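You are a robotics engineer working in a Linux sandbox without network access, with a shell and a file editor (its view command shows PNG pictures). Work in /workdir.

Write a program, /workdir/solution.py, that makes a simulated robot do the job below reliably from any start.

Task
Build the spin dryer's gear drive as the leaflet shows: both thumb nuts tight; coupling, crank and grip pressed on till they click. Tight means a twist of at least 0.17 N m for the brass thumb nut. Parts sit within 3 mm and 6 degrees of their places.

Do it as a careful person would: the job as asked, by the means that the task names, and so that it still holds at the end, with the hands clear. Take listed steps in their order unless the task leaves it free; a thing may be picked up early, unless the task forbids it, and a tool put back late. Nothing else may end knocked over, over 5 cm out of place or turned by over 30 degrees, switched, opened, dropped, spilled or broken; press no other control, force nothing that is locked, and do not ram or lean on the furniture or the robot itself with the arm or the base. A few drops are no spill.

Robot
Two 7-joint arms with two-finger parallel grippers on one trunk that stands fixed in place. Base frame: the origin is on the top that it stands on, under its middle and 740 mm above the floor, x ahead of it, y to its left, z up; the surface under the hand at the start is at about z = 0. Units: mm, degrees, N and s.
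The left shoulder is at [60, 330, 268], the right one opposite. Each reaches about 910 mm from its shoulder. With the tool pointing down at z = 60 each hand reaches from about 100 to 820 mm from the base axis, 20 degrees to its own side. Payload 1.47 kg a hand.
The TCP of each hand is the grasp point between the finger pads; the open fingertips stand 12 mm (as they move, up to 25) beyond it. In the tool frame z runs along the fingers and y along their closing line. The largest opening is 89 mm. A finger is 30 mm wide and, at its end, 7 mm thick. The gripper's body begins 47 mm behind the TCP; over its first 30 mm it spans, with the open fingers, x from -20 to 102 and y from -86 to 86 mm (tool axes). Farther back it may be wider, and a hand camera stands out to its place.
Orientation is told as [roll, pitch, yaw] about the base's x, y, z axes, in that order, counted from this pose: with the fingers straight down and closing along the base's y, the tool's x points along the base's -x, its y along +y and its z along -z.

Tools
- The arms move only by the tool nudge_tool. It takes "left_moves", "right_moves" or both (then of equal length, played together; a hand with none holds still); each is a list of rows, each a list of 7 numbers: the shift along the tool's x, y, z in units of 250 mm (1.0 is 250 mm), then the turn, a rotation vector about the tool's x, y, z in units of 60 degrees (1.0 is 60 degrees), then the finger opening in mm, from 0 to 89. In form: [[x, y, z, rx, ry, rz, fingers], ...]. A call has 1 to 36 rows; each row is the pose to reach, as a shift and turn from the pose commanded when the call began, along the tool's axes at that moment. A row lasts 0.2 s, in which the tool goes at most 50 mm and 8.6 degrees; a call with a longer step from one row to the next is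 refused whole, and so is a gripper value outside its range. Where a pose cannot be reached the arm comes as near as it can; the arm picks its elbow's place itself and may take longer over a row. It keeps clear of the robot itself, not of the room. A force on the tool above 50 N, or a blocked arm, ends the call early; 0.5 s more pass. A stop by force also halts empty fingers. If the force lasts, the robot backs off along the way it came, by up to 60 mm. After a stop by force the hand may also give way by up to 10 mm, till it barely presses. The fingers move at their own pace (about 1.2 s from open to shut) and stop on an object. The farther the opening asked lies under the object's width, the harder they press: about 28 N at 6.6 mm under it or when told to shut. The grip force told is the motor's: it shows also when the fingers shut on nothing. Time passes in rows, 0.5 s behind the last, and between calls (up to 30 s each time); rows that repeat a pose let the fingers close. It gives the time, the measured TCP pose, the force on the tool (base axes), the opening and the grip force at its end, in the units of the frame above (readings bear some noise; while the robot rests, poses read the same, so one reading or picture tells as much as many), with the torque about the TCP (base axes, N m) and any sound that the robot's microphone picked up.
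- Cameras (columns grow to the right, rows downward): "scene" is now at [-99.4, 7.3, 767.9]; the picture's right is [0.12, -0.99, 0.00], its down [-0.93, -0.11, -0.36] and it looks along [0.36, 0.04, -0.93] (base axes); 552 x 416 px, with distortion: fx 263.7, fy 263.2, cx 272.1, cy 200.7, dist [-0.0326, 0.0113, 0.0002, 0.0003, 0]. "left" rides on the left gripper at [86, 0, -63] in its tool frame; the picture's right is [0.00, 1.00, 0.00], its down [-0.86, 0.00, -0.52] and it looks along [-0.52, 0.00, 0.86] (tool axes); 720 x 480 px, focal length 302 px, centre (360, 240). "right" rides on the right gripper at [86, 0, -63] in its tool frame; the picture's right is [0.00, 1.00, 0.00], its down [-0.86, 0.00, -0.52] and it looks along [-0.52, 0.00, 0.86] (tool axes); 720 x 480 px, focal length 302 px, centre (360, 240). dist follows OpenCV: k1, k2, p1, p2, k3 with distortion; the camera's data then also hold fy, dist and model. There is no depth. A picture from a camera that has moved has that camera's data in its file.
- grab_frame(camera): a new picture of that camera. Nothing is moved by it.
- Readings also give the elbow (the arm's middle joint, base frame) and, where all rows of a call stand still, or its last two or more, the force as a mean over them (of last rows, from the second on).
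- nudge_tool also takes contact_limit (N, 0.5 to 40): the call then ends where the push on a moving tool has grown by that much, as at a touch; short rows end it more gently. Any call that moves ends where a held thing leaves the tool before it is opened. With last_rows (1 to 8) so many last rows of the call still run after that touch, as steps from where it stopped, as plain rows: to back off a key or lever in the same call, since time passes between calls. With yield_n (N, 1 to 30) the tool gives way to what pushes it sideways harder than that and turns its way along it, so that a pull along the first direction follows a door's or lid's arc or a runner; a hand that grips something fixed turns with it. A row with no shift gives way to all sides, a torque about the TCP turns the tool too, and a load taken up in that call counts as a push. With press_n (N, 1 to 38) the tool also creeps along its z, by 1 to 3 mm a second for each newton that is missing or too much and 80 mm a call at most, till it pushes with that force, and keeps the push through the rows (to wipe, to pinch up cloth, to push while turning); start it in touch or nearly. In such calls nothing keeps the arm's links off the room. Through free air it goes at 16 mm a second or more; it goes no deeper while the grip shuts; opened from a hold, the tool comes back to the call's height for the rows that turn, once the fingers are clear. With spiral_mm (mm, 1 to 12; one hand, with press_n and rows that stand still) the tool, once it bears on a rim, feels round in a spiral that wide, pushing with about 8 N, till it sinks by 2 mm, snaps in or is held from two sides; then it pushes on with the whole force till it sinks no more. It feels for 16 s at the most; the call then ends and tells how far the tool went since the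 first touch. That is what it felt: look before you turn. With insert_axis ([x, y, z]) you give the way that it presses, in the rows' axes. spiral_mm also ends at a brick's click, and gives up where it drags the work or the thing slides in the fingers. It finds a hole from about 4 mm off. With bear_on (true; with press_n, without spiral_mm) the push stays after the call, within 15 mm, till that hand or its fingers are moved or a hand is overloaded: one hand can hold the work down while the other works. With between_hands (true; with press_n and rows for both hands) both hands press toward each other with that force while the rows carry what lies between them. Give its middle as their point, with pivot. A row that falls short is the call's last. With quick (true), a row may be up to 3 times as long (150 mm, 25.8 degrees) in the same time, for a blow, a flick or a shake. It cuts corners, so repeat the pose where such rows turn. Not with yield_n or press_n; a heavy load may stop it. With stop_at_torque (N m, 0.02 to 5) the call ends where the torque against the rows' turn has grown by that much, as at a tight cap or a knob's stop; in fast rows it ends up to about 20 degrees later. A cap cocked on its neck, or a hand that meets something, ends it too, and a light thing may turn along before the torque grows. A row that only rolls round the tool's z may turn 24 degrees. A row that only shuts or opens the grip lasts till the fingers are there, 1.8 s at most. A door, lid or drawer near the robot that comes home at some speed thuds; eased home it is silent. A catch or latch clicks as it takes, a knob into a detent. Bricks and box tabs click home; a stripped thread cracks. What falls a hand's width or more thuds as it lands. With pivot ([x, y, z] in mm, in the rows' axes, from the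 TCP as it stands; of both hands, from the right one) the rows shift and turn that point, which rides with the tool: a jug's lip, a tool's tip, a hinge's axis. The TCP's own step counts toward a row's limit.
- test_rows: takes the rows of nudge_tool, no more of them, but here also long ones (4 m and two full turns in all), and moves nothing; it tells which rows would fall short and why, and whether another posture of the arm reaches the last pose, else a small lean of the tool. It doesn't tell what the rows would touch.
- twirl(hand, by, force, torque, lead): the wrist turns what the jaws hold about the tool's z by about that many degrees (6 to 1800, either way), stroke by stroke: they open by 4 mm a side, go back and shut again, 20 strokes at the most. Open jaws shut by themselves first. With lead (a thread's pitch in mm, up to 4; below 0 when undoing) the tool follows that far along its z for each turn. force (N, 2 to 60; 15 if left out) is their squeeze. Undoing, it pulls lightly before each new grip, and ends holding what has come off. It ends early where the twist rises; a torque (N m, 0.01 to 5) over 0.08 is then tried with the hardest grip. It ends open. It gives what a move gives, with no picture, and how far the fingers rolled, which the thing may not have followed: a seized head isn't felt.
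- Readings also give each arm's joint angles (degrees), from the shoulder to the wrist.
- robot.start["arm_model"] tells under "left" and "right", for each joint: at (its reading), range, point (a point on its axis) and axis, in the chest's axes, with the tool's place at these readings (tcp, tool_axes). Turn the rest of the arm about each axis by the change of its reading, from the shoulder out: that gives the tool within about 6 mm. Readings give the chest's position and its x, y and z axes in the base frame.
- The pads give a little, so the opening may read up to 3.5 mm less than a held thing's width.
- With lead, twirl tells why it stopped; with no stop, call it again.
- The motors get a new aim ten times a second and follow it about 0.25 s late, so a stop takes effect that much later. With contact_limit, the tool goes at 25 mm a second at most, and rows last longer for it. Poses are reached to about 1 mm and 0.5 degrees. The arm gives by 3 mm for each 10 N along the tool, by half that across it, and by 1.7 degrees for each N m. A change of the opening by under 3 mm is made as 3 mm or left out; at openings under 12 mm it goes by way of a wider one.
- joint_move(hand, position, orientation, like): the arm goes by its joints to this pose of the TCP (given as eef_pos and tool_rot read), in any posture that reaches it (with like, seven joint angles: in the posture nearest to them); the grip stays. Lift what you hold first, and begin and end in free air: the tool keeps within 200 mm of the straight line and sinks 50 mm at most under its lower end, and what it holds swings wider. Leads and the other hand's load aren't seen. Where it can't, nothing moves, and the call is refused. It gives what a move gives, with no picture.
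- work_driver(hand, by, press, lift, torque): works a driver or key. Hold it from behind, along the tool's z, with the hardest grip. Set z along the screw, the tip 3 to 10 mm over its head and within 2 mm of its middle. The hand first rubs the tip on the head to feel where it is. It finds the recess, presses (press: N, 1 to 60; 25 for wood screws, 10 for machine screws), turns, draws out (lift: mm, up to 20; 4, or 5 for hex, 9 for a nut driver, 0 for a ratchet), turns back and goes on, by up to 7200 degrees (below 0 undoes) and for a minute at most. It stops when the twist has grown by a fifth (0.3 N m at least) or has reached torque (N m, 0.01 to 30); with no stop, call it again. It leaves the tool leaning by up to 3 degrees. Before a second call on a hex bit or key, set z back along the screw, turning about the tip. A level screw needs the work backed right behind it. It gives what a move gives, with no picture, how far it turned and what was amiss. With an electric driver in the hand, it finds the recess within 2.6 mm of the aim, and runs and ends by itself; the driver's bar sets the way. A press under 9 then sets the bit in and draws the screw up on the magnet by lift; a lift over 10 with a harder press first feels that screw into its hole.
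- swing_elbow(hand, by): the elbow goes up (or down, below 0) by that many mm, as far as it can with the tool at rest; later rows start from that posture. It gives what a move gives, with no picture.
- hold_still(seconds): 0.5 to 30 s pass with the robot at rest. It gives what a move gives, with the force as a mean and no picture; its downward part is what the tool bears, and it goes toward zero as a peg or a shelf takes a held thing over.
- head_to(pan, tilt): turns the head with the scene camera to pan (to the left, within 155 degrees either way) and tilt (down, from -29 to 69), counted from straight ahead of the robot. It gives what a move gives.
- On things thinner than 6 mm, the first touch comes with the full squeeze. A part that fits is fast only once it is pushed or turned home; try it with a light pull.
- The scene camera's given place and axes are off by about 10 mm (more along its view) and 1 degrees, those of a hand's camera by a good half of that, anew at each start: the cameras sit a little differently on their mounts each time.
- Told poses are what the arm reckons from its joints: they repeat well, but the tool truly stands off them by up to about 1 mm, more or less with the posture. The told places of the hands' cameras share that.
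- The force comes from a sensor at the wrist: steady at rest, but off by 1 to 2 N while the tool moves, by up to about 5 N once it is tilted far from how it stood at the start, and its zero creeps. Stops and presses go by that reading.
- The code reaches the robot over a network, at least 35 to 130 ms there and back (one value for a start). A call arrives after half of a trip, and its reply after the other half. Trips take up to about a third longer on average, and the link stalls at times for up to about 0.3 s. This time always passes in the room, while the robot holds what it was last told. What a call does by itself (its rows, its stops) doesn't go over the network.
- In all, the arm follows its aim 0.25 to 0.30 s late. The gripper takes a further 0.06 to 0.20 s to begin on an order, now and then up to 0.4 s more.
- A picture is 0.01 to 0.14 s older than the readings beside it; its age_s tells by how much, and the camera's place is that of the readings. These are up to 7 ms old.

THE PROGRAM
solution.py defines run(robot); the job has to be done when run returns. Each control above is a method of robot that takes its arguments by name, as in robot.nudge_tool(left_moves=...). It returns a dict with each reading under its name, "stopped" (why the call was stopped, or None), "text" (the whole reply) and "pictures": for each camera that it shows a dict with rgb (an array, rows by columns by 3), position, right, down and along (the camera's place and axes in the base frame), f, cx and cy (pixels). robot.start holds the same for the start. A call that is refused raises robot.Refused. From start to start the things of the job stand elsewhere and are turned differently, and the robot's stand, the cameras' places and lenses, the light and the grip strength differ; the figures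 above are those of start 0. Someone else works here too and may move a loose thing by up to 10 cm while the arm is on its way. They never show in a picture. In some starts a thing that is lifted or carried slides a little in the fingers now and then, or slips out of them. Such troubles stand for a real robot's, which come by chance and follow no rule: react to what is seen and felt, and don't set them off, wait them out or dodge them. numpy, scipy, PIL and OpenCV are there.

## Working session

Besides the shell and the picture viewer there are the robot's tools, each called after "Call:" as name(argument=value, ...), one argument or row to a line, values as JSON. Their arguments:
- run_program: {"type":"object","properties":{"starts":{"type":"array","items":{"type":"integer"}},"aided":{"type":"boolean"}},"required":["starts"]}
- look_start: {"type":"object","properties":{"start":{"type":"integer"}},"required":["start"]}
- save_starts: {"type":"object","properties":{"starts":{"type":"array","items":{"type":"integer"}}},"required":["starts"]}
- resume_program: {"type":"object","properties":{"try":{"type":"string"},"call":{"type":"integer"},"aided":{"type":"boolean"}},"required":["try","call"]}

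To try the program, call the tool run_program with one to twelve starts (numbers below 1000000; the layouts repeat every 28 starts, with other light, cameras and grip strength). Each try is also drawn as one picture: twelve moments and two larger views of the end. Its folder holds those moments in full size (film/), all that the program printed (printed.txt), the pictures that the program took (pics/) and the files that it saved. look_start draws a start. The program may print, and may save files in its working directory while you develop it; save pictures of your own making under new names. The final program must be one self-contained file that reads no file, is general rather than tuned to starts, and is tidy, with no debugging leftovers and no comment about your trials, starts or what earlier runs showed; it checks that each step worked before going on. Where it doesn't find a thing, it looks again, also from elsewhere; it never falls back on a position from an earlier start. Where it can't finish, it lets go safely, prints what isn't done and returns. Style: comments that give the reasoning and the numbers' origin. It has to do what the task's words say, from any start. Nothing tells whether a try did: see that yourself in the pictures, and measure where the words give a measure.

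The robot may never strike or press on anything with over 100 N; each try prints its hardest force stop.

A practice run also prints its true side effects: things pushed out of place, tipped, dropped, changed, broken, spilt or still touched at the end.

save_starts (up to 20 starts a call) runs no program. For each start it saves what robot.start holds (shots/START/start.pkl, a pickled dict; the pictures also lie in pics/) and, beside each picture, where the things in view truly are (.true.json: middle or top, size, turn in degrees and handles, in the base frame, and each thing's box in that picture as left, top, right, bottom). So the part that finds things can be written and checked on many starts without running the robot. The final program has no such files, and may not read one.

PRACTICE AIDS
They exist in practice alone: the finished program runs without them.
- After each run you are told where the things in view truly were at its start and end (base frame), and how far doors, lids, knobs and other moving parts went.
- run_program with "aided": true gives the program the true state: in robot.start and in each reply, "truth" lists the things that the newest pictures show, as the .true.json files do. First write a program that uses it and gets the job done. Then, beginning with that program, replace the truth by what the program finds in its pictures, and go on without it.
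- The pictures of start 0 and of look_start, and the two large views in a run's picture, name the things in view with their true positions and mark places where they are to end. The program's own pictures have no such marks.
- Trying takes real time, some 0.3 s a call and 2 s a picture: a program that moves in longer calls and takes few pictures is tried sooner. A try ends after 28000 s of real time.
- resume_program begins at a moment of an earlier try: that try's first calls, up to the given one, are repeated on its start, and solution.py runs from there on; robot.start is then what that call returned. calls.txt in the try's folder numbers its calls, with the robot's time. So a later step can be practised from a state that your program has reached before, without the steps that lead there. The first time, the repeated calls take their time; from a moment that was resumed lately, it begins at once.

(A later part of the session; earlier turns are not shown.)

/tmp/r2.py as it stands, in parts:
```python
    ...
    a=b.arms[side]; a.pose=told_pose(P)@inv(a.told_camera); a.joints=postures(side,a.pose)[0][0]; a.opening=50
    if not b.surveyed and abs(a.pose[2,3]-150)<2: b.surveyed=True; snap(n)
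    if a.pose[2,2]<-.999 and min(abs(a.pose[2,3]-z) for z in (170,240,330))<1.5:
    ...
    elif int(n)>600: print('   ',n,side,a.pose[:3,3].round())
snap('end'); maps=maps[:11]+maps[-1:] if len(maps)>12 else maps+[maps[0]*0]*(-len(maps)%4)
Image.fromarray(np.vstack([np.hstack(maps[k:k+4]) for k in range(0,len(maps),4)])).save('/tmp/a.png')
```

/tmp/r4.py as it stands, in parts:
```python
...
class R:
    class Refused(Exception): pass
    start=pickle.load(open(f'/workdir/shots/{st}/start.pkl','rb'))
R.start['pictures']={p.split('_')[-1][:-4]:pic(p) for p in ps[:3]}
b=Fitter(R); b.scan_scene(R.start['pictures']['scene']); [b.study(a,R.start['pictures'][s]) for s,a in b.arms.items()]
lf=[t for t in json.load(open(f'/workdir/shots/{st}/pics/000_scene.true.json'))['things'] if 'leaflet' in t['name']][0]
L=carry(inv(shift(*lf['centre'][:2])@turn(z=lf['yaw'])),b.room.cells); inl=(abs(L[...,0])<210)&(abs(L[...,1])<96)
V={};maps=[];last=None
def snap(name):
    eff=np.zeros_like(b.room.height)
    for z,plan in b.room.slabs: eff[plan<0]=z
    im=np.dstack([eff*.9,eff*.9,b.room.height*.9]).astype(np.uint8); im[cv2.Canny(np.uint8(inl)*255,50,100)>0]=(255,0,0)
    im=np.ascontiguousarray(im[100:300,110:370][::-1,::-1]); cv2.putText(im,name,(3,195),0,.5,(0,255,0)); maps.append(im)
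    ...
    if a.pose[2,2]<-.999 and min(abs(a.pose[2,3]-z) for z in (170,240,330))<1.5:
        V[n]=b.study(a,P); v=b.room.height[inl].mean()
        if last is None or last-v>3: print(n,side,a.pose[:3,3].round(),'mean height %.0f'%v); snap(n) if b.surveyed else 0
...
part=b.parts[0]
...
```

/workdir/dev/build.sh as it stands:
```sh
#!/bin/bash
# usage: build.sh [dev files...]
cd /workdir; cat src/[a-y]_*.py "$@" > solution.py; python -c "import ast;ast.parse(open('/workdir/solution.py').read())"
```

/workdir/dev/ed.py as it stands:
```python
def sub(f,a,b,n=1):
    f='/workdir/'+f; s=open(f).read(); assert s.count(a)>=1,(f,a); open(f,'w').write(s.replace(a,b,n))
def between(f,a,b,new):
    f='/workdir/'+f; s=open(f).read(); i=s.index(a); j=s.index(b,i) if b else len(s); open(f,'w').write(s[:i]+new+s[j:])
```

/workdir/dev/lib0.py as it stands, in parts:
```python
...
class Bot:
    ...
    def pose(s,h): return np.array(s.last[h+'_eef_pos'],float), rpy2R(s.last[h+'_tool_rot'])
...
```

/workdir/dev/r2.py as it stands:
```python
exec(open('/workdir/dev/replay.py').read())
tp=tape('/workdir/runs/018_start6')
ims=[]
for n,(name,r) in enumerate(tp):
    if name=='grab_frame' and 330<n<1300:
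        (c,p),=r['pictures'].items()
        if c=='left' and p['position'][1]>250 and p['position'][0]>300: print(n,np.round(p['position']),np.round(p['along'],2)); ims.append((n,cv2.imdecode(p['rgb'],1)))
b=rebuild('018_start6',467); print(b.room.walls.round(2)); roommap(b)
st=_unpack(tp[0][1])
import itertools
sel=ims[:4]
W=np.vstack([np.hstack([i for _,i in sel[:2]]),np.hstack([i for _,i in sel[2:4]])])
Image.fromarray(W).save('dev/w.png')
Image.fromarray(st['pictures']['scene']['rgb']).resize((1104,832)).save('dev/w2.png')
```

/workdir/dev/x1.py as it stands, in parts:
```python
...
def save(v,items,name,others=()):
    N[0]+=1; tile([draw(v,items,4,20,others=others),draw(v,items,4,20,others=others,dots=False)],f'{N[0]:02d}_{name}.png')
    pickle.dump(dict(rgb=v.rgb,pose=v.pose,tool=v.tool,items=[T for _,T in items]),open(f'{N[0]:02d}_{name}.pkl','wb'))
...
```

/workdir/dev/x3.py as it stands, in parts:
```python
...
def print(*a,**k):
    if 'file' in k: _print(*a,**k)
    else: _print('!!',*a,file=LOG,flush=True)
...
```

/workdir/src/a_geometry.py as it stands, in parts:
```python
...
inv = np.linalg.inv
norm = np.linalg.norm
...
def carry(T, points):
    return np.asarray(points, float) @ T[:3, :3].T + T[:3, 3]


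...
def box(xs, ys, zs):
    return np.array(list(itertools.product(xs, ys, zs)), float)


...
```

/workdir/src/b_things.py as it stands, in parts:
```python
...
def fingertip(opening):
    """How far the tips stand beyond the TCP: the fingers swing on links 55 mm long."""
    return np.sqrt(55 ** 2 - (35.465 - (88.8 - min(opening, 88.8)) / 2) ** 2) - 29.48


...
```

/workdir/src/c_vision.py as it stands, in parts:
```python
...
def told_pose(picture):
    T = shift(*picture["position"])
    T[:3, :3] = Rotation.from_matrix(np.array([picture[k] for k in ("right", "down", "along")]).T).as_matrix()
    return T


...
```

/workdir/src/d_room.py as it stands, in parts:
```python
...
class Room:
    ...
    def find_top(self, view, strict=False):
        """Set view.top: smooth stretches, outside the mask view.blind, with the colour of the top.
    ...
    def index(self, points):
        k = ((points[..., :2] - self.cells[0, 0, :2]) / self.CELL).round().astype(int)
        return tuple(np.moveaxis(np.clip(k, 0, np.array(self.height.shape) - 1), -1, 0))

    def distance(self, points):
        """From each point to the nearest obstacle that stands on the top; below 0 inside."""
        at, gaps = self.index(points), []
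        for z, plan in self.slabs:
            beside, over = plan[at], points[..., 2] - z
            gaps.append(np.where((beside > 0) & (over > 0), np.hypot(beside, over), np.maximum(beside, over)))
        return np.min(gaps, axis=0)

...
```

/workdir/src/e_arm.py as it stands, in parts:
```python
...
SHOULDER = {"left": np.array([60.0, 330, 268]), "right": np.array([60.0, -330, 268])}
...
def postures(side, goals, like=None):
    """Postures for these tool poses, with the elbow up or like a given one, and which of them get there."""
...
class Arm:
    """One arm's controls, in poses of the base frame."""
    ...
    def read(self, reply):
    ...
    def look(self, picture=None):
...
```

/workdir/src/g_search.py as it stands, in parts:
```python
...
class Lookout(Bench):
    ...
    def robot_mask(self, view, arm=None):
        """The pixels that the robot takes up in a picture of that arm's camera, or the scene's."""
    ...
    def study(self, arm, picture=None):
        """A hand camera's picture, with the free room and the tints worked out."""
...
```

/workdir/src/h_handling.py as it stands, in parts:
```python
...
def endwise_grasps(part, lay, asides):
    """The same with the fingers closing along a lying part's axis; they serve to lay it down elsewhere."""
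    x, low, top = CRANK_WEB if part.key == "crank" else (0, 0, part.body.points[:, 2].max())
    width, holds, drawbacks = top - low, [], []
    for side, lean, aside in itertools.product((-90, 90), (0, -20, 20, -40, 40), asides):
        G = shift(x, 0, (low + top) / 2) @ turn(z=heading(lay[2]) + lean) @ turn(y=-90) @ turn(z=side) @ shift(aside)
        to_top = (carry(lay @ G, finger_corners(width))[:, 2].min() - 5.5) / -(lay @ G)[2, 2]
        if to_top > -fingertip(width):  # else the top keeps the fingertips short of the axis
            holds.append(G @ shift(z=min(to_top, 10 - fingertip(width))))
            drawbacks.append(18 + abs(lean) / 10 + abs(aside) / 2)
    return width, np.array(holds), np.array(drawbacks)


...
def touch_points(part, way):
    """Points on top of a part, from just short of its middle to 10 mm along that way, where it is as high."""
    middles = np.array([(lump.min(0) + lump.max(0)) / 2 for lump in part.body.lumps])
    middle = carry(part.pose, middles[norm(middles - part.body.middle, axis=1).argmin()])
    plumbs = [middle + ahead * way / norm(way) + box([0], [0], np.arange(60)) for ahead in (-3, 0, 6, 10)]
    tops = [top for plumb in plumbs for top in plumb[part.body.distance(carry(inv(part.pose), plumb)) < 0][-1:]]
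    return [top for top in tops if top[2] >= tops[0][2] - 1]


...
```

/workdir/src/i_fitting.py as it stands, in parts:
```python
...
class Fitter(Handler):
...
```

```bash
cd /workdir; python3 - <<'E'
exec(open('dev/ed.py').read())
sub('src/h_handling.py','''        if to_top > -fingertip(width):  # else the top keeps the fingertips short of the axis
''','''        # The top may keep the fingertips short of the axis: a little will do on a broad end, none on a gear's shaft.
        if to_top + fingertip(width) > (0 if part.kind.mark else -4):
''')
sub('src/h_handling.py','''    """Points on top of a part, from just short of its middle to 10 mm along that way, where it is as high."""
    middles = np.array([(lump.min(0) + lump.max(0)) / 2 for lump in part.body.lumps])
    middle = carry(part.pose, middles[norm(middles - part.body.middle, axis=1).argmin()])
    plumbs = [middle + ahead * way / norm(way) + box([0], [0], np.arange(60)) for ahead in (-3, 0, 6, 10)]
    tops = [top for plumb in plumbs for top in plumb[part.body.distance(carry(inv(part.pose), plumb)) < 0][-1:]]
    return [top for top in tops if top[2] >= tops[0][2] - 1]
''','''    """Points on top of a part's pieces, its midmost piece first.

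    They run from just short of a piece's middle to 10 mm along that way, as far as it stays as high.
    """
    middles = np.array([(lump.min(0) + lump.max(0)) / 2 for lump in part.body.lumps])
    for middle in carry(part.pose, middles[norm(middles - part.body.middle, axis=1).argsort()]):
        plumbs = [middle + ahead * way / norm(way) + box([0], [0], np.arange(60)) for ahead in (-3, 0, 6, 10)]
        tops = [top for plumb in plumbs for top in plumb[part.body.distance(carry(inv(part.pose), plumb)) < 0][-1:]]
        yield from (top for top in tops if top[2] >= tops[0][2] - 1)
''')
# regression of the strict test: share of the lenient mask that it keeps, on other tries
s=open('/tmp/r2.py').read()
s=s[:s.index("snap('end')")].replace("b.study(a,P); v=","""w=a.look(P); w.blind=b.robot_mask(w,a); b.room.find_top(w); old=w.top; w=b.study(a,P)
        if b.surveyed:
            K.append(w.top.sum()/max(old.sum(),1))
            if K[-1]<0.8: im=P['rgb'].copy(); im[w.top,1]=255; im[old&~w.top,0]=255; Image.fromarray(im).resize((360,240)).save(f'/tmp/k_{st}_{n}.png')
        v=""").replace("maps=[]","K=[];maps=[]").replace("abs(a.pose[2,3]-150)<2","a.pose[2,3]<155").replace("f'/workdir/shots/{st}/","f'/workdir/shots/271/").replace("print(","(").replace("b=Fitter(R); ","b=Fitter(R)\nfor s,a in b.arms.items(): a.told_camera=a.camera=CAM[s]; a.pose=told_pose(R.start['pictures'][s])@inv(CAM[s]); a.joints=postures(s,a.pose)[0][0]\n").replace("R.start['pictures']={","CAM={s:Arm(R,s).told_camera for s in SHOULDER}\nR.start['pictures']={")
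s+="print(st,len(K),np.sort(K)[:6].round(2))\n"
open('/tmp/r5.py','w').write(s)
E
dev/build.sh; python3 /tmp/r4.py 063_start269 269 | tail -18 | sed 's/np.float64//g'; rm -f /tmp/k_*; for s in 268 269 270 272 277 278; do python3 /tmp/r5.py 063_start$s $s; done; for s in 259 262 263 265 267; do python3 /tmp/r5.py 061_start$s $s; done; ls /tmp/k_* | wc -l
```

```text
pinion 2 14
grip 10 46
spacer 10 42
nut 10 46
coupling 10 42
crank 10 42
False 0
True 0
[(array([ 3.6, 13.5,  0. ]), (0.03838817743063005)), (array([ 7. , 12.1,  0. ]), (0.03849678522292747)), (array([9.9, 9.9, 0. ]), (0.03975133891578375))]
[ 101.1 -260.7   13.7] [('left', (-10.5)), ('right', (-10.5)), ('left', (-10.5)), ('right', (-10.5)), ('left', (-10.5)), ('right', (-10.5))]
[ 101.9 -257.8   14.7] [('left', (-4.5)), ('right', (-4.5)), ('left', (-4.5)), ('right', (-4.5)), ('left', (-4.5)), ('right', (-4.5))]
[ 120.  -257.6    9.8] [('left', (5.8)), ('right', (5.7)), ('left', (7.2)), ('right', (6.8)), ('left', (7.2)), ('right', (6.8))]
[ 120.8 -254.7    9.8] [('left', (9.1)), ('right', (9.3)), ('left', (9.1)), ('right', (9.3)), ('left', (12.9)), ('right', (12.3))]
[ 131.6 -255.6    6. ] [('left', (16.6)), ('right', (17.4)), ('left', (16.5)), ('right', (17.5)), ('left', (16.5)), ('right', (17.5))]
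[ 132.4 -252.7    7. ] [('left', (17.5)), ('right', (22.2)), ('left', (17.4)), ('right', (20.9)), ('left', (17.4)), ('right', (19.5))]
[  85.4 -263.4   20. ] [('left', (-21.4)), ('right', (-21.4)), ('left', (-21.4)), ('right', (-21.4)), ('left', (-21.4)), ('right', (-21.4))]
[  86.1 -260.5   21. ] [('left', (-15.5)), ('right', (-15.5)), ('left', (-15.5)), ('right', (-15.5)), ('left', (-15.5)), ('right', (-15.5))]
[  87.7 -254.7   19. ] [('left', (-3.5)), ('right', (-3.5)), ('left', (-3.5)), ('right', (-3.5)), ('left', (-3.5)), ('right', (-3.5))]
268 18 [0.99 1.   1.   1.   1.   1.  ]
269 130 [0.94 0.94 0.97 0.97 0.97 0.97]
270 8 [1. 1. 1. 1. 1. 1.]
272 4 [0.   1.   1.   1.01]
277 18 [0.97 0.97 1.   1.   1.   1.  ]
278 15 [0.92 1.   1.   1.   1.   1.  ]
259 6 [0.99 1.   1.   1.   1.   1.  ]
262 6 [0.98 0.99 1.   1.   1.   1.  ]
263 6 [1. 1. 1. 1. 1. 1.]
265 12 [1. 1. 1. 1. 1. 1.]
267 10 [0.97 0.98 0.98 0.99 0.99 1.  ]
1
```

```bash
cd /workdir && ls /tmp/k_272_* && diff /tmp/solution_063.py solution.py
```

```text
/tmp/k_272_560.png
469a470
>         self.relief = self.height  # the heights of the obstacles alone, widened by 20 mm
472c473,478
<     def find_top(self, view):
---
>     def in_sight(self, eye, points):
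>         """Whether the line from the eye to each of these points keeps well clear of the obstacles."""
>         rays = points + np.linspace(0, 0.9, 30)[:, None, None] * (eye - points)
>         return (self.relief[self.index(rays)] <= rays[..., 2]).all(0)
> 
>     def find_top(self, view, strict=False):
476c482,483
<         light moves its own colour by up to 0.25, but gently.
---
>         light moves its own colour by up to 0.25, but gently. That can make the leaflet pass for the
>         top behind it, which would wipe it off the map; if strict, only top in plain sight is trusted.
484,485c491,492
<         pixels = view.project(self.cells[known])
<         u, v = pixels[view.shows(pixels)].round().astype(int).T
---
>         cells = self.cells[known][view.shows(view.project(self.cells[known]))]
>         u, v = view.project(cells[self.in_sight(view.eye, cells)] if strict else cells).round().astype(int).T
497c504
<                     areas[k] > 0.04 or patch[v, u].sum() > 20):
---
>                     (areas[k] > 0.04 and not strict) or patch[v, u].sum() > 20):
549c556
<         self.slabs = []
---
>         self.relief, self.slabs = cv2.dilate(height, disc(9)), []
1284c1291
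<         self.room.find_top(view)
---
>         self.room.find_top(view, strict=self.surveyed)
1584,1585c1591,1594
<         holds.append(G @ shift(z=min(to_top, 10 - fingertip(width))))
<         drawbacks.append(18 + abs(lean) / 10 + abs(aside) / 2)
---
>         # The top may keep the fingertips short of the axis: a little will do on a broad end, none on a gear's shaft.
>         if to_top + fingertip(width) > (0 if part.kind.mark else -4):
>             holds.append(G @ shift(z=min(to_top, 10 - fingertip(width))))
>             drawbacks.append(18 + abs(lean) / 10 + abs(aside) / 2)
1604c1613,1616
<     """Points on top of a part, from just short of its middle to 10 mm along that way, where it is as high."""
---
>     """Points on top of a part's pieces, its midmost piece first.
> 
>     They run from just short of a piece's middle to 10 mm along that way, as far as it stays as high.
>     """
1606,1609c1618,1621
<     middle = carry(part.pose, middles[norm(middles - part.body.middle, axis=1).argmin()])
<     plumbs = [middle + ahead * way / norm(way) + box([0], [0], np.arange(60)) for ahead in (-3, 0, 6, 10)]
<     tops = [top for plumb in plumbs for top in plumb[part.body.distance(carry(inv(part.pose), plumb)) < 0][-1:]]
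<     return [top for top in tops if top[2] >= tops[0][2] - 1]
---
>     for middle in carry(part.pose, middles[norm(middles - part.body.middle, axis=1).argsort()]):
>         plumbs = [middle + ahead * way / norm(way) + box([0], [0], np.arange(60)) for ahead in (-3, 0, 6, 10)]
>         tops = [top for plumb in plumbs for top in plumb[part.body.distance(carry(inv(part.pose), plumb)) < 0][-1:]]
>         yield from (top for top in tops if top[2] >= tops[0][2] - 1)
2300a2313,2314
>             if self.bumps:  # the room is not as it was seen, so it isn't safe to go on
>                 break
```

View /tmp/k_272_560.png

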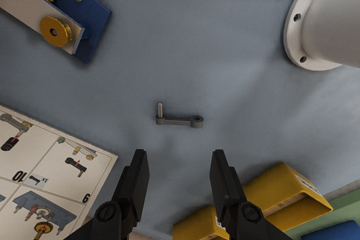

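```bash
cd /workdir && sed -n 1,130p src/d_room.py; cat /tmp/r5.py; grep -n "bumps" src/*.py
```

```text
# ---------------------------------------------------------------------------------------------
# The room: wherever a camera sees the bench's top, its line of sight was free
# ---------------------------------------------------------------------------------------------

class Room:
    CELL = 5.0
    SIZE = np.array([1400, 840])  # of the top, as the scene camera shows it
    LEVELS = (0, 25, 50, 80, 120, 170, 220)
    TALL = 280  # what has not been seen may be as tall as the leaflet, the tallest thing here

    def __init__(self):
        self.cells = np.moveaxis(np.mgrid[-600:1100:self.CELL, -1200:1200:self.CELL, :1][..., 0], 0, -1)
        self.height = np.full(self.cells.shape[:2], self.TALL, np.float32)
        self.votes = np.zeros_like(self.height)  # of the pictures, for and against each cell being top
        self.walls = self.edges = np.zeros((0, 3))  # (nx, ny, d): inside while n . p < d
        self.relief = self.height  # the heights of the obstacles alone, widened by 20 mm
        self.slabs = []

    def in_sight(self, eye, points):
        """Whether the line from the eye to each of these points keeps well clear of the obstacles."""
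        rays = points + np.linspace(0, 0.9, 30)[:, None, None] * (eye - points)
        return (self.relief[self.index(rays)] <= rays[..., 2]).all(0)

    def find_top(self, view, strict=False):
        """Set view.top: smooth stretches, outside the mask view.blind, with the colour of the top.

        The top is bluer than walls, floor and leaflet by 0.25 and more in log colour; coloured
        light moves its own colour by up to 0.25, but gently. That can make the leaflet pass for the
        top behind it, which would wipe it off the map; if strict, only top in plain sight is trusted.
        """
        L = np.log(cv2.GaussianBlur(view.image, (0, 0), 1.4) + 8)
        slope = np.hypot(*(norm(cv2.Sobel(L, -1, *way), axis=2) for way in ((1, 0), (0, 1)))) / 8
        smooth = (slope < 0.035) & ~view.blind
        known = self.height == 0
        if not known.any():  # the robot stands on the top
            known = norm(self.cells - [150, 0, 0], axis=2) < 250
        cells = self.cells[known][view.shows(view.project(self.cells[known]))]
        u, v = view.project(cells[self.in_sight(view.eye, cells)] if strict else cells).round().astype(int).T
        view.top = np.zeros_like(smooth)
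        if smooth[v, u].sum() < 50:
            return
        L = L - np.median(L[v, u][smooth[v, u]], axis=0)
        blue, green = L @ [-2, 1, 1], L @ [-1, 2, -1]
        _, labels, stats, _ = cv2.connectedComponentsWithStats(np.uint8(smooth & (blue > -0.3)), connectivity=4)
        areas = stats[:, cv2.CC_STAT_AREA] / labels.size
        for k in np.nonzero(areas > 0.004)[0][1:]:
            patch = labels == k
            # The leaflet's drawings have the top's colour too, but lie over no known top.
            if np.median(blue[patch]) > -0.15 and abs(np.median(green[patch])) < 0.12 and (
                    (areas[k] > 0.04 and not strict) or patch[v, u].sum() > 20):
                view.top |= patch

    def learn(self, view):
        pixels = view.project(self.cells)
        shown = view.shows(pixels)
        u, v = pixels[shown].round().astype(int).T
        self.votes[shown] += np.where(view.top, 1, -0.7 * ~view.blind)[v, u]  # less against: things hide the top
        for z in self.LEVELS:
            i, j = np.nonzero(self.height > z)
            pixels = view.project(self.cells[i, j] + [0, 0, z])
            shown = view.shows(pixels)
            u, v = pixels[shown].round().astype(int).T
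            free = view.top[v, u]
            self.height[i[shown][free], j[shown][free]] = z

    def outline(self, robot_balls):
        """Work out the top's four edges, and the walls that may rise at them."""
        seen = self.cells[cv2.morphologyEx(np.uint8(self.votes > 0), cv2.MORPH_OPEN, disc(5)) > 0]

        def most_covered(yaw):
            tiles = (carry(turn(z=yaw), seen)[:, :2] // 20).astype(int) + 90
            counts = np.bincount(tiles @ [180, 1], minlength=180 ** 2).reshape(180, 180)
            middle = divmod(uniform_filter(counts / 1.0, self.SIZE // 20 + 1, mode="constant").argmax(), 180)
            return seen[(abs(tiles - middle) <= self.SIZE // 40).all(1), :2]

        # In bright light a pale wall can pass for the top, so only as much counts as the top can cover.
        top = max(map(most_covered, range(0, 180, 2)), key=len)
        corners = cv2.boxPoints(cv2.minAreaRect(top.astype(np.float32))).astype(float)
        self.middle = np.r_[corners.mean(0), 0]
        out = (corners + np.roll(corners, 1, 0)) / 2 - self.middle[:2]
        normals = out / norm(out, axis=1, keepdims=True)
        self.edges = np.c_[normals, np.zeros(4)]
        for edge, (x, y) in zip(self.edges, normals):
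            # An edge is where a fifth of the top's strips reach: fewer may be a patch of wall taken for top.
            strips = top @ [-y, x] // 25
            edge[2] = np.percentile([(top[strips == k] @ [x, y]).max() for k in np.unique(strips)], 80)
        # The long side at the robot's back is open. At the others a wall may rise, though not
        # through where the arms stood at the start.
        back = np.argmin(normals[:, 0] / norm(out, axis=1))
        self.front_edge, self.walls = self.edges[back], np.delete(self.edges, back, 0)
        middles, radii = robot_balls
        self.walls[:, 2] = np.maximum(self.walls[:, 2], (middles[:, :2] @ self.walls[:, :2].T + radii[:, None]).max(0))

    def chart(self, things):
        """Work out the distances to all that is not one of the known things."""
        for body, T in things:
            near = norm(self.cells - T[:3, 3] * [1, 1, 0], axis=2) < body.radius + norm(body.middle[:2]) + 20
            gaps = [body.distance(carry(inv(T), self.cells[near] + [0, 0, z])) for z in (5, 18)]
            self.height[near] *= np.min(gaps, axis=0) > 15
        height = self.height * (self.inside(self.front_edge[None], self.cells) > 20)
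        height *= cv2.morphologyEx(np.uint8(height > 0), cv2.MORPH_OPEN, disc(13))  # narrower is a part or a shadow
        self.relief, self.slabs = cv2.dilate(height, disc(9)), []
        for below, z in zip(self.LEVELS, self.LEVELS[1:] + (self.TALL,)):
            solid = np.uint8(height > below)
            outside, inside = (cv2.distanceTransform(m, cv2.DIST_L2, cv2.DIST_MASK_PRECISE) for m in (1 - solid, solid))
            self.slabs.append((z, (outside - inside) * self.CELL))

    def index(self, points):
        k = ((points[..., :2] - self.cells[0, 0, :2]) / self.CELL).round().astype(int)
        return tuple(np.moveaxis(np.clip(k, 0, np.array(self.height.shape) - 1), -1, 0))

    def distance(self, points):
        """From each point to the nearest obstacle that stands on the top; below 0 inside."""
        at, gaps = self.index(points), []
        for z, plan in self.slabs:
            beside, over = plan[at], points[..., 2] - z
            gaps.append(np.where((beside > 0) & (over > 0), np.hypot(beside, over), np.maximum(beside, over)))
        return np.min(gaps, axis=0)

    @staticmethod
    def inside(lines, points):
        return (lines[:, 2] - points[..., :2] @ lines[:, :2].T).min(-1)


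# ---------------------------------------------------------------------------------------------
# Finding things by colour, shape and edges
# ---------------------------------------------------------------------------------------------

def tints(view):
import sys,glob,json,pickle,time
from PIL import Image
exec(open(sys.argv[3] if len(sys.argv)>3 else '/workdir/solution.py').read())
f,st=sys.argv[1],sys.argv[2]
def pic(p): return {**json.load(open(p[:-3]+'json')),'rgb':np.array(Image.open(p).convert('RGB'))}
ps=sorted(glob.glob(f'/workdir/runs/{f}/pics/*.png'),key=lambda p:int(p.split('/')[-1].split('_')[0]))
class R:
    class Refused(Exception): pass
    start=pickle.load(open(f'/workdir/shots/271/start.pkl','rb'))
CAM={s:Arm(R,s).told_camera for s in SHOULDER}
R.start['pictures']={p.split('_')[-1][:-4]:pic(p) for p in ps[:3]}
b=Fitter(R)
for s,a in b.arms.items(): a.told_camera=a.camera=CAM[s]; a.pose=told_pose(R.start['pictures'][s])@inv(CAM[s]); a.joints=postures(s,a.pose)[0][0]
b.scan_scene(R.start['pictures']['scene']); [b.study(a,R.start['pictures'][s]) for s,a in b.arms.items()]
lf=[t for t in json.load(open(f'/workdir/shots/271/pics/000_scene.true.json'))['things'] if 'leaflet' in t['name']][0]
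L=carry(inv(shift(*lf['centre'][:2])@turn(z=lf['yaw'])),b.room.cells); inl=(abs(L[...,0])<210)&(abs(L[...,1])<96)
K=[];maps=[];last=None
def snap(name):
    eff=np.zeros_like(b.room.height)
    for z,plan in b.room.slabs: eff[plan<0]=z
    im=np.dstack([eff*.9,eff*.9,b.room.height*.9]).astype(np.uint8); im[cv2.Canny(np.uint8(inl)*255,50,100)>0]=(255,0,0)
    im=np.ascontiguousarray(im[100:300,110:370][::-1,::-1]); cv2.putText(im,name,(3,195),0,.5,(0,255,0)); maps.append(im)
for p in ps[3:]:
    n,side=p.split('/')[-1][:-4].split('_'); P=pic(p)
    if side=='scene': b.scan_scene(P); continue
    a=b.arms[side]; a.pose=told_pose(P)@inv(a.told_camera); a.joints=postures(side,a.pose)[0][0]; a.opening=50
    if not b.surveyed and a.pose[2,3]<155: b.surveyed=True; snap(n)
    if a.pose[2,2]<-.999 and min(abs(a.pose[2,3]-z) for z in (170,240,330))<1.5:
        w=a.look(P); w.blind=b.robot_mask(w,a); b.room.find_top(w); old=w.top; w=b.study(a,P)
        if b.surveyed:
            K.append(w.top.sum()/max(old.sum(),1))
            if K[-1]<0.8: im=P['rgb'].copy(); im[w.top,1]=255; im[old&~w.top,0]=255; Image.fromarray(im).resize((360,240)).save(f'/tmp/k_{st}_{n}.png')
        v=b.room.height[inl].mean()
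        if last is None or last-v>3: (n,side,a.pose[:3,3].round(),'mean height %.0f'%v); snap(n) if b.surveyed else 0
        last=v
    elif int(n)>600: ('   ',n,side,a.pose[:3,3].round())
print(st,len(K),np.sort(K)[:6].round(2))
src/f_bench.py:80:        self.bumps = []  # (body, pose) of what was met on the way
src/f_bench.py:125:        air = np.minimum(air, gaps([thing for thing in STAND if thing[0] is not COLUMNS[side]] + self.bumps * (not close)))
src/f_bench.py:275:                    self.bumps.append((BUMP, shift(*carry(arm.pose, (0, 0, -70)) + 150 * ahead / (norm(ahead) + 1))))
src/i_fitting.py:425:            if self.bumps:  # the room is not as it was seen, so it isn't safe to go on
```

```bash
cd /workdir && dev/build.sh && python -m py_compile solution.py && cp solution.py /tmp/solution_064.py && wc -l solution.py && grep -n -E "open\(|truth|imwrite|\.save\(|pickle" solution.py
```

```text
2355 solution.py
```

Call:
run_program(
  starts=[280,281,282,283,284,285,286,287,288,289],
)

```text
start 280: the program ran to its end; ended at 1353 s after 668 calls; force stops 0; side effects: none; picture: runs/065_start280/film.png
truly, at the start (base frame, mm): red pinion middle [354.0, 391.0, 28.0], turned 146.0 degrees; white double gear middle [301.0, 190.0, 16.0], turned 124.0 degrees; black spacer middle [138.0, 193.0, 7.0], turned 121.0 degrees; yellow crank gear middle [236.0, 384.0, 31.0], turned 52.0 degrees; silver bridge plate middle [215.0, -46.0, 18.0], turned -96.0 degrees; brass thumb nut middle [139.0, 134.0, 7.0], turned -155.0 degrees; brass thumb nut middle [102.0, 18.0, 7.0], turned 108.0 degrees; green coupling middle [327.0, 48.0, 8.0], turned -68.0 degrees; grey crank middle [37.0, 119.0, 11.0], turned 80.0 degrees; black crank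 grip middle [281.0, -231.0, 11.0], turned -77.0 degrees; gear drive leaflet middle [499.0, 139.0, 133.0], turned -85.0 degrees; bridge rest middle [214.0, -48.0, 7.0], turned -96.0 degrees; yellow spares bin middle [489.0, 737.0, 35.0], turned -93.0 degrees; yellow spares bin middle [269.0, 751.0, 35.0], turned -88.0 degrees
truly, at the end (base frame, mm): white double gear middle [209.0, 185.0, 28.0], turned 46.0 degrees; yellow crank gear middle [210.0, 222.0, 54.0], turned -147.0 degrees; silver bridge plate middle [210.0, 191.0, 48.0], turned -91.0 degrees; brass thumb nut middle [211.0, 280.0, 58.0], turned -135.0 degrees; brass thumb nut middle [208.0, 104.0, 58.0], turned -35.0 degrees; green coupling middle [209.0, 152.0, 68.0], turned -2.0 degrees; grey crank middle [210.0, 252.0, 93.0], turned -91.0 degrees; black crank grip middle [211.0, 284.0, 105.0], turned 14.0 degrees; gear drive leaflet middle [510.0, 140.0, 133.0], turned -86.0 degrees; bridge rest middle [214.0, -49.0, 7.0], turned -96.0 degrees
the silver bridge plate lies otherwise than it seemed
the silver bridge plate lies otherwise than it seemed
the silver bridge plate lies otherwise than it seemed
the silver bridge plate lies otherwise than it seemed
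the left hand did not get there: stopped in row 16 (left hand): the force on the tool changed by as much as was asked; the commanded pose now lies on the row's line, as far along as the tool got
the silver bridge plate is not where it was
the black crank grip is not where it was
The gear drive is built.

start 281: the program ran to its end; ended at 1028 s after 543 calls; force stops 0; side effects: none; picture: runs/065_start281/film.png
truly, at the start (base frame, mm): red pinion middle [210.0, 21.0, 28.0], turned 56.0 degrees; white double gear middle [392.0, -36.0, 16.0], turned -170.0 degrees; black spacer middle [493.0, -64.0, 7.0], turned -14.0 degrees; yellow crank gear middle [209.0, -224.0, 31.0], turned -54.0 degrees; silver bridge plate middle [458.0, -390.0, 18.0], turned -115.0 degrees; brass thumb nut middle [223.0, -70.0, 7.0], turned -159.0 degrees; brass thumb nut middle [402.0, -582.0, 7.0], turned -51.0 degrees; green coupling middle [308.0, -539.0, 8.0], turned 175.0 degrees; grey crank middle [223.0, -392.0, 11.0], turned 142.0 degrees; black crank grip middle [245.0, -672.0, 11.0], turned -25.0 degrees; gear drive leaflet middle [646.0, -358.0, 133.0], turned -86.0 degrees; bridge rest middle [457.0, -393.0, 7.0], turned -115.0 degrees
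truly, at the end (base frame, mm): red pinion middle [348.0, -308.0, 40.0], turned -5.0 degrees; white double gear middle [347.0, -275.0, 28.0], turned 63.0 degrees; yellow crank gear middle [345.0, -238.0, 54.0], turned -148.0 degrees; silver bridge plate middle [347.0, -269.0, 48.0], turned -87.0 degrees; brass thumb nut middle [351.0, -356.0, 58.0], turned 115.0 degrees; brass thumb nut middle [342.0, -180.0, 58.0], turned 29.0 degrees; green coupling middle [348.0, -308.0, 67.0], turned 73.0 degrees; grey crank middle [343.0, -208.0, 93.0], turned -88.0 degrees; black crank grip middle [342.0, -176.0, 105.0], turned 39.0 degrees; bridge rest middle [457.0, -393.0, 7.0], turned -115.0 degrees; yellow spares bin middle [586.0, 296.0, 35.0], turned -89.0 degrees; gear drive leaflet middle [646.0, -358.0, 133.0], turned -86.0 degrees; yellow spares bin middle [366.0, 294.0, 35.0], turned -84.0 degrees
the black crank grip lies otherwise than it seemed
The gear drive is built.

start 282: the program ran to its end; ended at 1226 s after 595 calls; force stops 0; side effects: none; picture: runs/065_start282/film.png
truly, at the start (base frame, mm): white double gear middle [398.0, -92.0, 16.0], turned 24.0 degrees; black spacer middle [399.0, -8.0, 7.0], turned -98.0 degrees; yellow crank gear middle [235.0, 43.0, 31.0], turned 91.0 degrees; silver bridge plate middle [289.0, -434.0, 18.0], turned -93.0 degrees; brass thumb nut middle [360.0, -279.0, 7.0], turned 177.0 degrees; brass thumb nut middle [332.0, -189.0, 7.0], turned 67.0 degrees; green coupling middle [211.0, -325.0, 8.0], turned -1.0 degrees; grey crank middle [96.0, -83.0, 11.0], turned -78.0 degrees; black crank grip middle [170.0, -147.0, 11.0], turned 3.0 degrees; gear drive leaflet middle [576.0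, -123.0, 133.0], turned -96.0 degrees; bridge rest middle [289.0, -436.0, 7.0], turned -93.0 degrees; yellow spares bin middle [461.0, -752.0, 35.0], turned -96.0 degrees; yellow spares bin middle [241.0, -744.0, 35.0], turned -102.0 degrees
truly, at the end (base frame, mm): white double gear middle [254.0, -177.0, 28.0], turned 114.0 degrees; yellow crank gear middle [259.0, -141.0, 54.0], turned 142.0 degrees; silver bridge plate middle [255.0, -172.0, 48.0], turned -97.0 degrees; brass thumb nut middle [266.0, -83.0, 59.0], turned 157.0 degrees; brass thumb nut middle [244.0, -258.0, 58.0], turned 58.0 degrees; green coupling middle [250.0, -210.0, 68.0], turned -38.0 degrees; grey crank middle [262.0, -111.0, 93.0], turned -98.0 degrees; black crank grip middle [266.0, -79.0, 105.0], turned 118.0 degrees; gear drive leaflet middle [576.0, -123.0, 133.0], turned -96.0 degrees; bridge rest middle [290.0, -437.0, 7.0], turned -93.0 degrees
the black spacer is not where it was
the grey crank slipped out of the fingers
the black crank grip slipped out of the fingers
The gear drive is built.

start 283: the program ran to its end; ended at 1366 s after 709 calls; force stops 0; side effects: none; picture: runs/065_start283/film.png
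truly, at the start (base frame, mm): red pinion middle [104.0, -87.0, 28.0], turned -59.0 degrees; white double gear middle [179.0, 375.0, 16.0], turned -85.0 degrees; black spacer middle [170.0, 32.0, 7.0], turned 162.0 degrees; yellow crank gear middle [173.0, 263.0, 31.0], turned 106.0 degrees; silver bridge plate middle [310.0, -170.0, 18.0], turned -73.0 degrees; brass thumb nut middle [347.0, 98.0, 7.0], turned 168.0 degrees; brass thumb nut middle [245.0, -263.0, 7.0], turned 166.0 degrees; green coupling middle [116.0, 6.0, 8.0], turned 25.0 degrees; grey crank middle [187.0, -111.0, 11.0], turned -50.0 degrees; black crank grip middle [314.0, -323.0, 11.0], turned -93.0 degrees; gear drive leaflet middle [550.0, 77.0, 133.0], turned -76.0 degrees; yellow spares bin middle [377.0, -507.0, 35.0], turned -87.0 degrees; bridge rest middle [311.0, -173.0, 7.0], turned -73.0 degrees; yellow spares bin middle [592.0, -455.0, 35.0], turned -81.0 degrees
truly, at the end (base frame, mm): red pinion middle [241.0, 9.0, 40.0], turned -98.0 degrees; white double gear middle [236.0, 42.0, 28.0], turned -152.0 degrees; yellow crank gear middle [231.0, 79.0, 54.0], turned -20.0 degrees; silver bridge plate middle [235.0, 49.0, 48.0], turned -82.0 degrees; brass thumb nut middle [248.0, -39.0, 58.0], turned 101.0 degrees; brass thumb nut middle [222.0, 135.0, 59.0], turned -49.0 degrees; green coupling middle [241.0, 9.0, 68.0], turned 144.0 degrees; grey crank middle [226.0, 110.0, 92.0], turned -80.0 degrees; black crank grip middle [220.0, 142.0, 103.0], turned -39.0 degrees; gear drive leaflet middle [550.0, 77.0, 133.0], turned -76.0 degrees; bridge rest middle [311.0, -173.0, 7.0], turned -73.0 degrees
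the brass thumb nut is not where it was
The gear drive is built.

start 284: the program ran to its end; ended at 1098 s after 568 calls; force stops 0; side effects: none; picture: runs/065_start284/film.png
truly, at the start (base frame, mm): red pinion middle [446.0, 369.0, 28.0], turned 42.0 degrees; white double gear middle [231.0, 366.0, 16.0], turned 25.0 degrees; yellow crank gear middle [400.0, 487.0, 31.0], turned -23.0 degrees; silver bridge plate middle [463.0, -4.0, 18.0], turned -60.0 degrees; brass thumb nut middle [238.0, 120.0, 7.0], turned 34.0 degrees; brass thumb nut middle [214.0, -64.0, 7.0], turned 106.0 degrees; green coupling middle [389.0, 166.0, 8.0], turned 68.0 degrees; grey crank middle [206.0, 218.0, 11.0], turned 7.0 degrees; black crank grip middle [87.0, -112.0, 11.0], turned -95.0 degrees; gear drive leaflet middle [640.0, 313.0, 133.0], turned -87.0 degrees; bridge rest middle [464.0, -6.0, 7.0], turned -60.0 degrees; yellow spares bin middle [425.0, 812.0, 35.0], turned -93.0 degrees
truly, at the end (base frame, mm): white double gear middle [320.0, 253.0, 28.0], turned -74.0 degrees; yellow crank gear middle [324.0, 289.0, 54.0], turned 146.0 degrees; silver bridge plate middle [321.0, 259.0, 48.0], turned -95.0 degrees; brass thumb nut middle [330.0, 347.0, 58.0], turned -31.0 degrees; brass thumb nut middle [313.0, 172.0, 58.0], turned 11.0 degrees; green coupling middle [318.0, 220.0, 68.0], turned -146.0 degrees; grey crank middle [327.0, 320.0, 93.0], turned -96.0 degrees; black crank grip middle [330.0, 351.0, 105.0], turned -56.0 degrees; gear drive leaflet middle [640.0, 313.0, 133.0], turned -87.0 degrees; bridge rest middle [465.0, -6.0, 7.0], turned -60.0 degrees; yellow spares bin middle [547.0, -315.0, 35.0], turned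 -95.0 degrees
the black spacer is not where it was
the black crank grip lies otherwise than it seemed
The gear drive is built.

start 285: the program ran to its end; ended at 973 s after 527 calls; force stops 0; side effects: none; picture: runs/065_start285/film.png
truly, at the start (base frame, mm): red pinion middle [438.0, -415.0, 28.0], turned -49.0 degrees; white double gear middle [300.0, -89.0, 16.0], turned -114.0 degrees; black spacer middle [146.0, -248.0, 7.0], turned 68.0 degrees; yellow crank gear middle [150.0, -18.0, 31.0], turned 109.0 degrees; silver bridge plate middle [354.0, -552.0, 18.0], turned -95.0 degrees; brass thumb nut middle [440.0, -124.0, 7.0], turned -138.0 degrees; brass thumb nut middle [259.0, -549.0, 7.0], turned 97.0 degrees; green coupling middle [257.0, -440.0, 8.0], turned 117.0 degrees; grey crank middle [277.0, -191.0, 11.0], turned 1.0 degrees; black crank grip middle [389.0, -366.0, 11.0], turned 173.0 degrees; yellow spares bin middle [384.0, -870.0, 35.0], turned -95.0 degrees; bridge rest middle [354.0, -554.0, 7.0], turned -95.0 degrees; yellow spares bin middle [368.0, 259.0, 35.0], turned -87.0 degrees
truly, at the end (base frame, mm): white double gear middle [321.0, -307.0, 28.0], turned -75.0 degrees; yellow crank gear middle [321.0, -271.0, 54.0], turned -155.0 degrees; silver bridge plate middle [321.0, -302.0, 48.0], turned -90.0 degrees; brass thumb nut middle [321.0, -213.0, 58.0], turned -75.0 degrees; brass thumb nut middle [321.0, -389.0, 58.0], turned 147.0 degrees; green coupling middle [321.0, -341.0, 67.0], turned 39.0 degrees; grey crank middle [322.0, -241.0, 93.0], turned -92.0 degrees; black crank grip middle [323.0, -209.0, 105.0], turned 146.0 degrees; gear drive leaflet middle [617.0, -417.0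, 133.0], turned -96.0 degrees; bridge rest middle [353.0, -554.0, 7.0], turned -95.0 degrees; yellow spares bin middle [588.0, 251.0, 35.0], turned -92.0 degrees
The gear drive is built.

start 286: the program ran to its end; ended at 1114 s after 579 calls; force stops 0; side effects: none; picture: runs/065_start286/film.png
truly, at the start (base frame, mm): red pinion middle [395.0, -112.0, 28.0], turned 104.0 degrees; white double gear middle [28.0, -88.0, 16.0], turned 80.0 degrees; black spacer middle [77.0, 112.0, 7.0], turned 45.0 degrees; yellow crank gear middle [274.0, 232.0, 31.0], turned 157.0 degrees; silver bridge plate middle [352.0, -272.0, 18.0], turned -98.0 degrees; brass thumb nut middle [236.0, -315.0, 7.0], turned 0.0 degrees; brass thumb nut middle [489.0, -273.0, 7.0], turned 137.0 degrees; green coupling middle [206.0, -76.0, 8.0], turned -167.0 degrees; grey crank middle [386.0, -3.0, 11.0], turned -166.0 degrees; black crank grip middle [142.0, -230.0, 11.0], turned -10.0 degrees; bridge rest middle [352.0, -274.0, 7.0], turned -98.0 degrees; gear drive leaflet middle [561.0, 28.0, 133.0], turned -71.0 degrees; yellow spares bin middle [483.0, -601.0, 35.0], turned -82.0 degrees
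truly, at the end (base frame, mm): red pinion middle [301.0, -99.0, 40.0], turned -111.0 degrees; white double gear middle [293.0, -67.0, 28.0], turned -163.0 degrees; yellow crank gear middle [285.0, -31.0, 54.0], turned 44.0 degrees; silver bridge plate middle [292.0, -61.0, 48.0], turned -77.0 degrees; brass thumb nut middle [312.0, -146.0, 58.0], turned 106.0 degrees; brass thumb nut middle [271.0, 25.0, 58.0], turned 95.0 degrees; green coupling middle [301.0, -99.0, 67.0], turned 177.0 degrees; grey crank middle [277.0, -2.0, 93.0], turned -76.0 degrees; black crank grip middle [270.0, 29.0, 105.0], turned -56.0 degrees; gear drive leaflet middle [561.0, 28.0, 133.0], turned -71.0 degrees; bridge rest middle [352.0, -274.0, 7.0], turned -98.0 degrees; yellow spares bin middle [426.0, 537.0, 35.0], turned -79.0 degrees
the right arm did not get there: stopped (right hand): the held thing left the tool; the commanded pose is now the measured one
the black spacer slipped out of the fingers
The gear drive is built.

start 287: the program ran to its end; ended at 1067 s after 544 calls; force stops 0; side effects: none; picture: runs/065_start287/film.png
truly, at the start (base frame, mm): red pinion middle [453.0, -376.0, 28.0], turned 99.0 degrees; white double gear middle [187.0, -297.0, 16.0], turned 117.0 degrees; black spacer middle [256.0, -160.0, 7.0], turned 86.0 degrees; yellow crank gear middle [332.0, -124.0, 31.0], turned 112.0 degrees; silver bridge plate middle [352.0, -523.0, 18.0], turned -81.0 degrees; brass thumb nut middle [440.0, -297.0, 7.0], turned 103.0 degrees; brass thumb nut middle [227.0, -487.0, 7.0], turned -173.0 degrees; green coupling middle [387.0, -653.0, 8.0], turned -91.0 degrees; grey crank middle [217.0, -414.0, 11.0], turned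 173.0 degrees; black crank grip middle [128.0, -476.0, 11.0], turned 50.0 degrees; yellow spares bin middle [543.0, 266.0, 35.0], turned -88.0 degrees; yellow spares bin middle [323.0, 260.0, 35.0], turned -83.0 degrees
truly, at the end (base frame, mm): white double gear middle [313.0, -309.0, 28.0], turned -116.0 degrees; yellow crank gear middle [311.0, -272.0, 54.0], turned 33.0 degrees; silver bridge plate middle [313.0, -303.0, 48.0], turned -86.0 degrees; brass thumb nut middle [307.0, -214.0, 58.0], turned 44.0 degrees; brass thumb nut middle [320.0, -390.0, 58.0], turned 90.0 degrees; green coupling middle [316.0, -342.0, 67.0], turned -134.0 degrees; grey crank middle [310.0, -242.0, 93.0], turned -87.0 degrees; black crank grip middle [308.0, -210.0, 105.0], turned 50.0 degrees; gear drive leaflet middle [605.0, -403.0, 133.0], turned -90.0 degrees; bridge rest middle [353.0, -525.0, 7.0], turned -81.0 degrees; yellow spares bin middle [543.0, 266.0, 35.0], turned -88.0 degrees
The gear drive is built.

start 288: the program ran to its end; ended at 1134 s after 566 calls; force stops 0; side effects: none; picture: runs/065_start288/film.png
truly, at the start (base frame, mm): red pinion middle [315.0, -53.0, 28.0], turned 169.0 degrees; white double gear middle [163.0, -172.0, 16.0], turned -6.0 degrees; black spacer middle [259.0, -133.0, 7.0], turned -90.0 degrees; yellow crank gear middle [209.0, -9.0, 31.0], turned 87.0 degrees; silver bridge plate middle [425.0, -512.0, 18.0], turned -79.0 degrees; brass thumb nut middle [438.0, -217.0, 7.0], turned 67.0 degrees; brass thumb nut middle [220.0, -275.0, 7.0], turned -42.0 degrees; green coupling middle [504.0, -490.0, 8.0], turned -13.0 degrees; black crank grip middle [259.0, -337.0, 11.0], turned 123.0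 degrees; bridge rest middle [426.0, -514.0, 7.0], turned -79.0 degrees; gear drive leaflet middle [645.0, -299.0, 133.0], turned -84.0 degrees; yellow spares bin middle [273.0, 288.0, 35.0], turned -76.0 degrees
truly, at the end (base frame, mm): red pinion middle [340.0, -311.0, 40.0], turned -74.0 degrees; white double gear middle [333.0, -278.0, 28.0], turned 75.0 degrees; yellow crank gear middle [326.0, -242.0, 54.0], turned 161.0 degrees; silver bridge plate middle [332.0, -272.0, 48.0], turned -79.0 degrees; brass thumb nut middle [315.0, -185.0, 58.0], turned 81.0 degrees; brass thumb nut middle [349.0, -358.0, 58.0], turned -100.0 degrees; green coupling middle [340.0, -310.0, 67.0], turned -100.0 degrees; grey crank middle [320.0, -212.0, 93.0], turned -79.0 degrees; black crank grip middle [314.0, -181.0, 105.0], turned 70.0 degrees; yellow spares bin middle [490.0, 321.0, 35.0], turned -81.0 degrees; gear drive leaflet middle [645.0, -299.0, 133.0], turned -84.0 degrees; yellow spares bin middle [273.0, 288.0, 35.0], turned -76.0 degrees; bridge rest middle [425.0, -514.0, 7.0], turned -79.0 degrees
the grey crank is not where it was
the grey crank is not where it was
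The gear drive is built.

start 289: the program ran to its end; ended at 1227 s after 666 calls; force stops 0; side effects: none; picture: runs/065_start289/film.png
truly, at the start (base frame, mm): red pinion middle [262.0, -372.0, 28.0], turned -16.0 degrees; white double gear middle [154.0, -92.0, 16.0], turned -147.0 degrees; black spacer middle [399.0, -270.0, 7.0], turned 6.0 degrees; yellow crank gear middle [321.0, -51.0, 31.0], turned -40.0 degrees; silver bridge plate middle [345.0, -508.0, 18.0], turned -83.0 degrees; brass thumb nut middle [218.0, -322.0, 7.0], turned 52.0 degrees; brass thumb nut middle [251.0, -552.0, 7.0], turned 134.0 degrees; green coupling middle [370.0, -656.0, 8.0], turned 66.0 degrees; grey crank middle [188.0, -406.0, 11.0], turned -138.0 degrees; black crank grip middle [398.0, -346.0, 11.0], turned 108.0 degrees
truly, at the end (base frame, mm): white double gear middle [304.0, -278.0, 28.0], turned -46.0 degrees; yellow crank gear middle [300.0, -241.0, 54.0], turned 35.0 degrees; silver bridge plate middle [303.0, -272.0, 48.0], turned -84.0 degrees; brass thumb nut middle [312.0, -359.0, 58.0], turned 150.0 degrees; brass thumb nut middle [294.0, -184.0, 59.0], turned -159.0 degrees; green coupling middle [307.0, -311.0, 68.0], turned 156.0 degrees; grey crank middle [297.0, -211.0, 93.0], turned -85.0 degrees; black crank grip middle [294.0, -179.0, 105.0], turned 160.0 degrees; gear drive leaflet middle [599.0, -296.0, 133.0], turned -74.0 degrees; bridge rest middle [345.0, -511.0, 7.0], turned -83.0 degrees
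the black spacer is not where it was
the right arm finds no free way
the black crank grip lies otherwise than it seemed
The gear drive is built.
```

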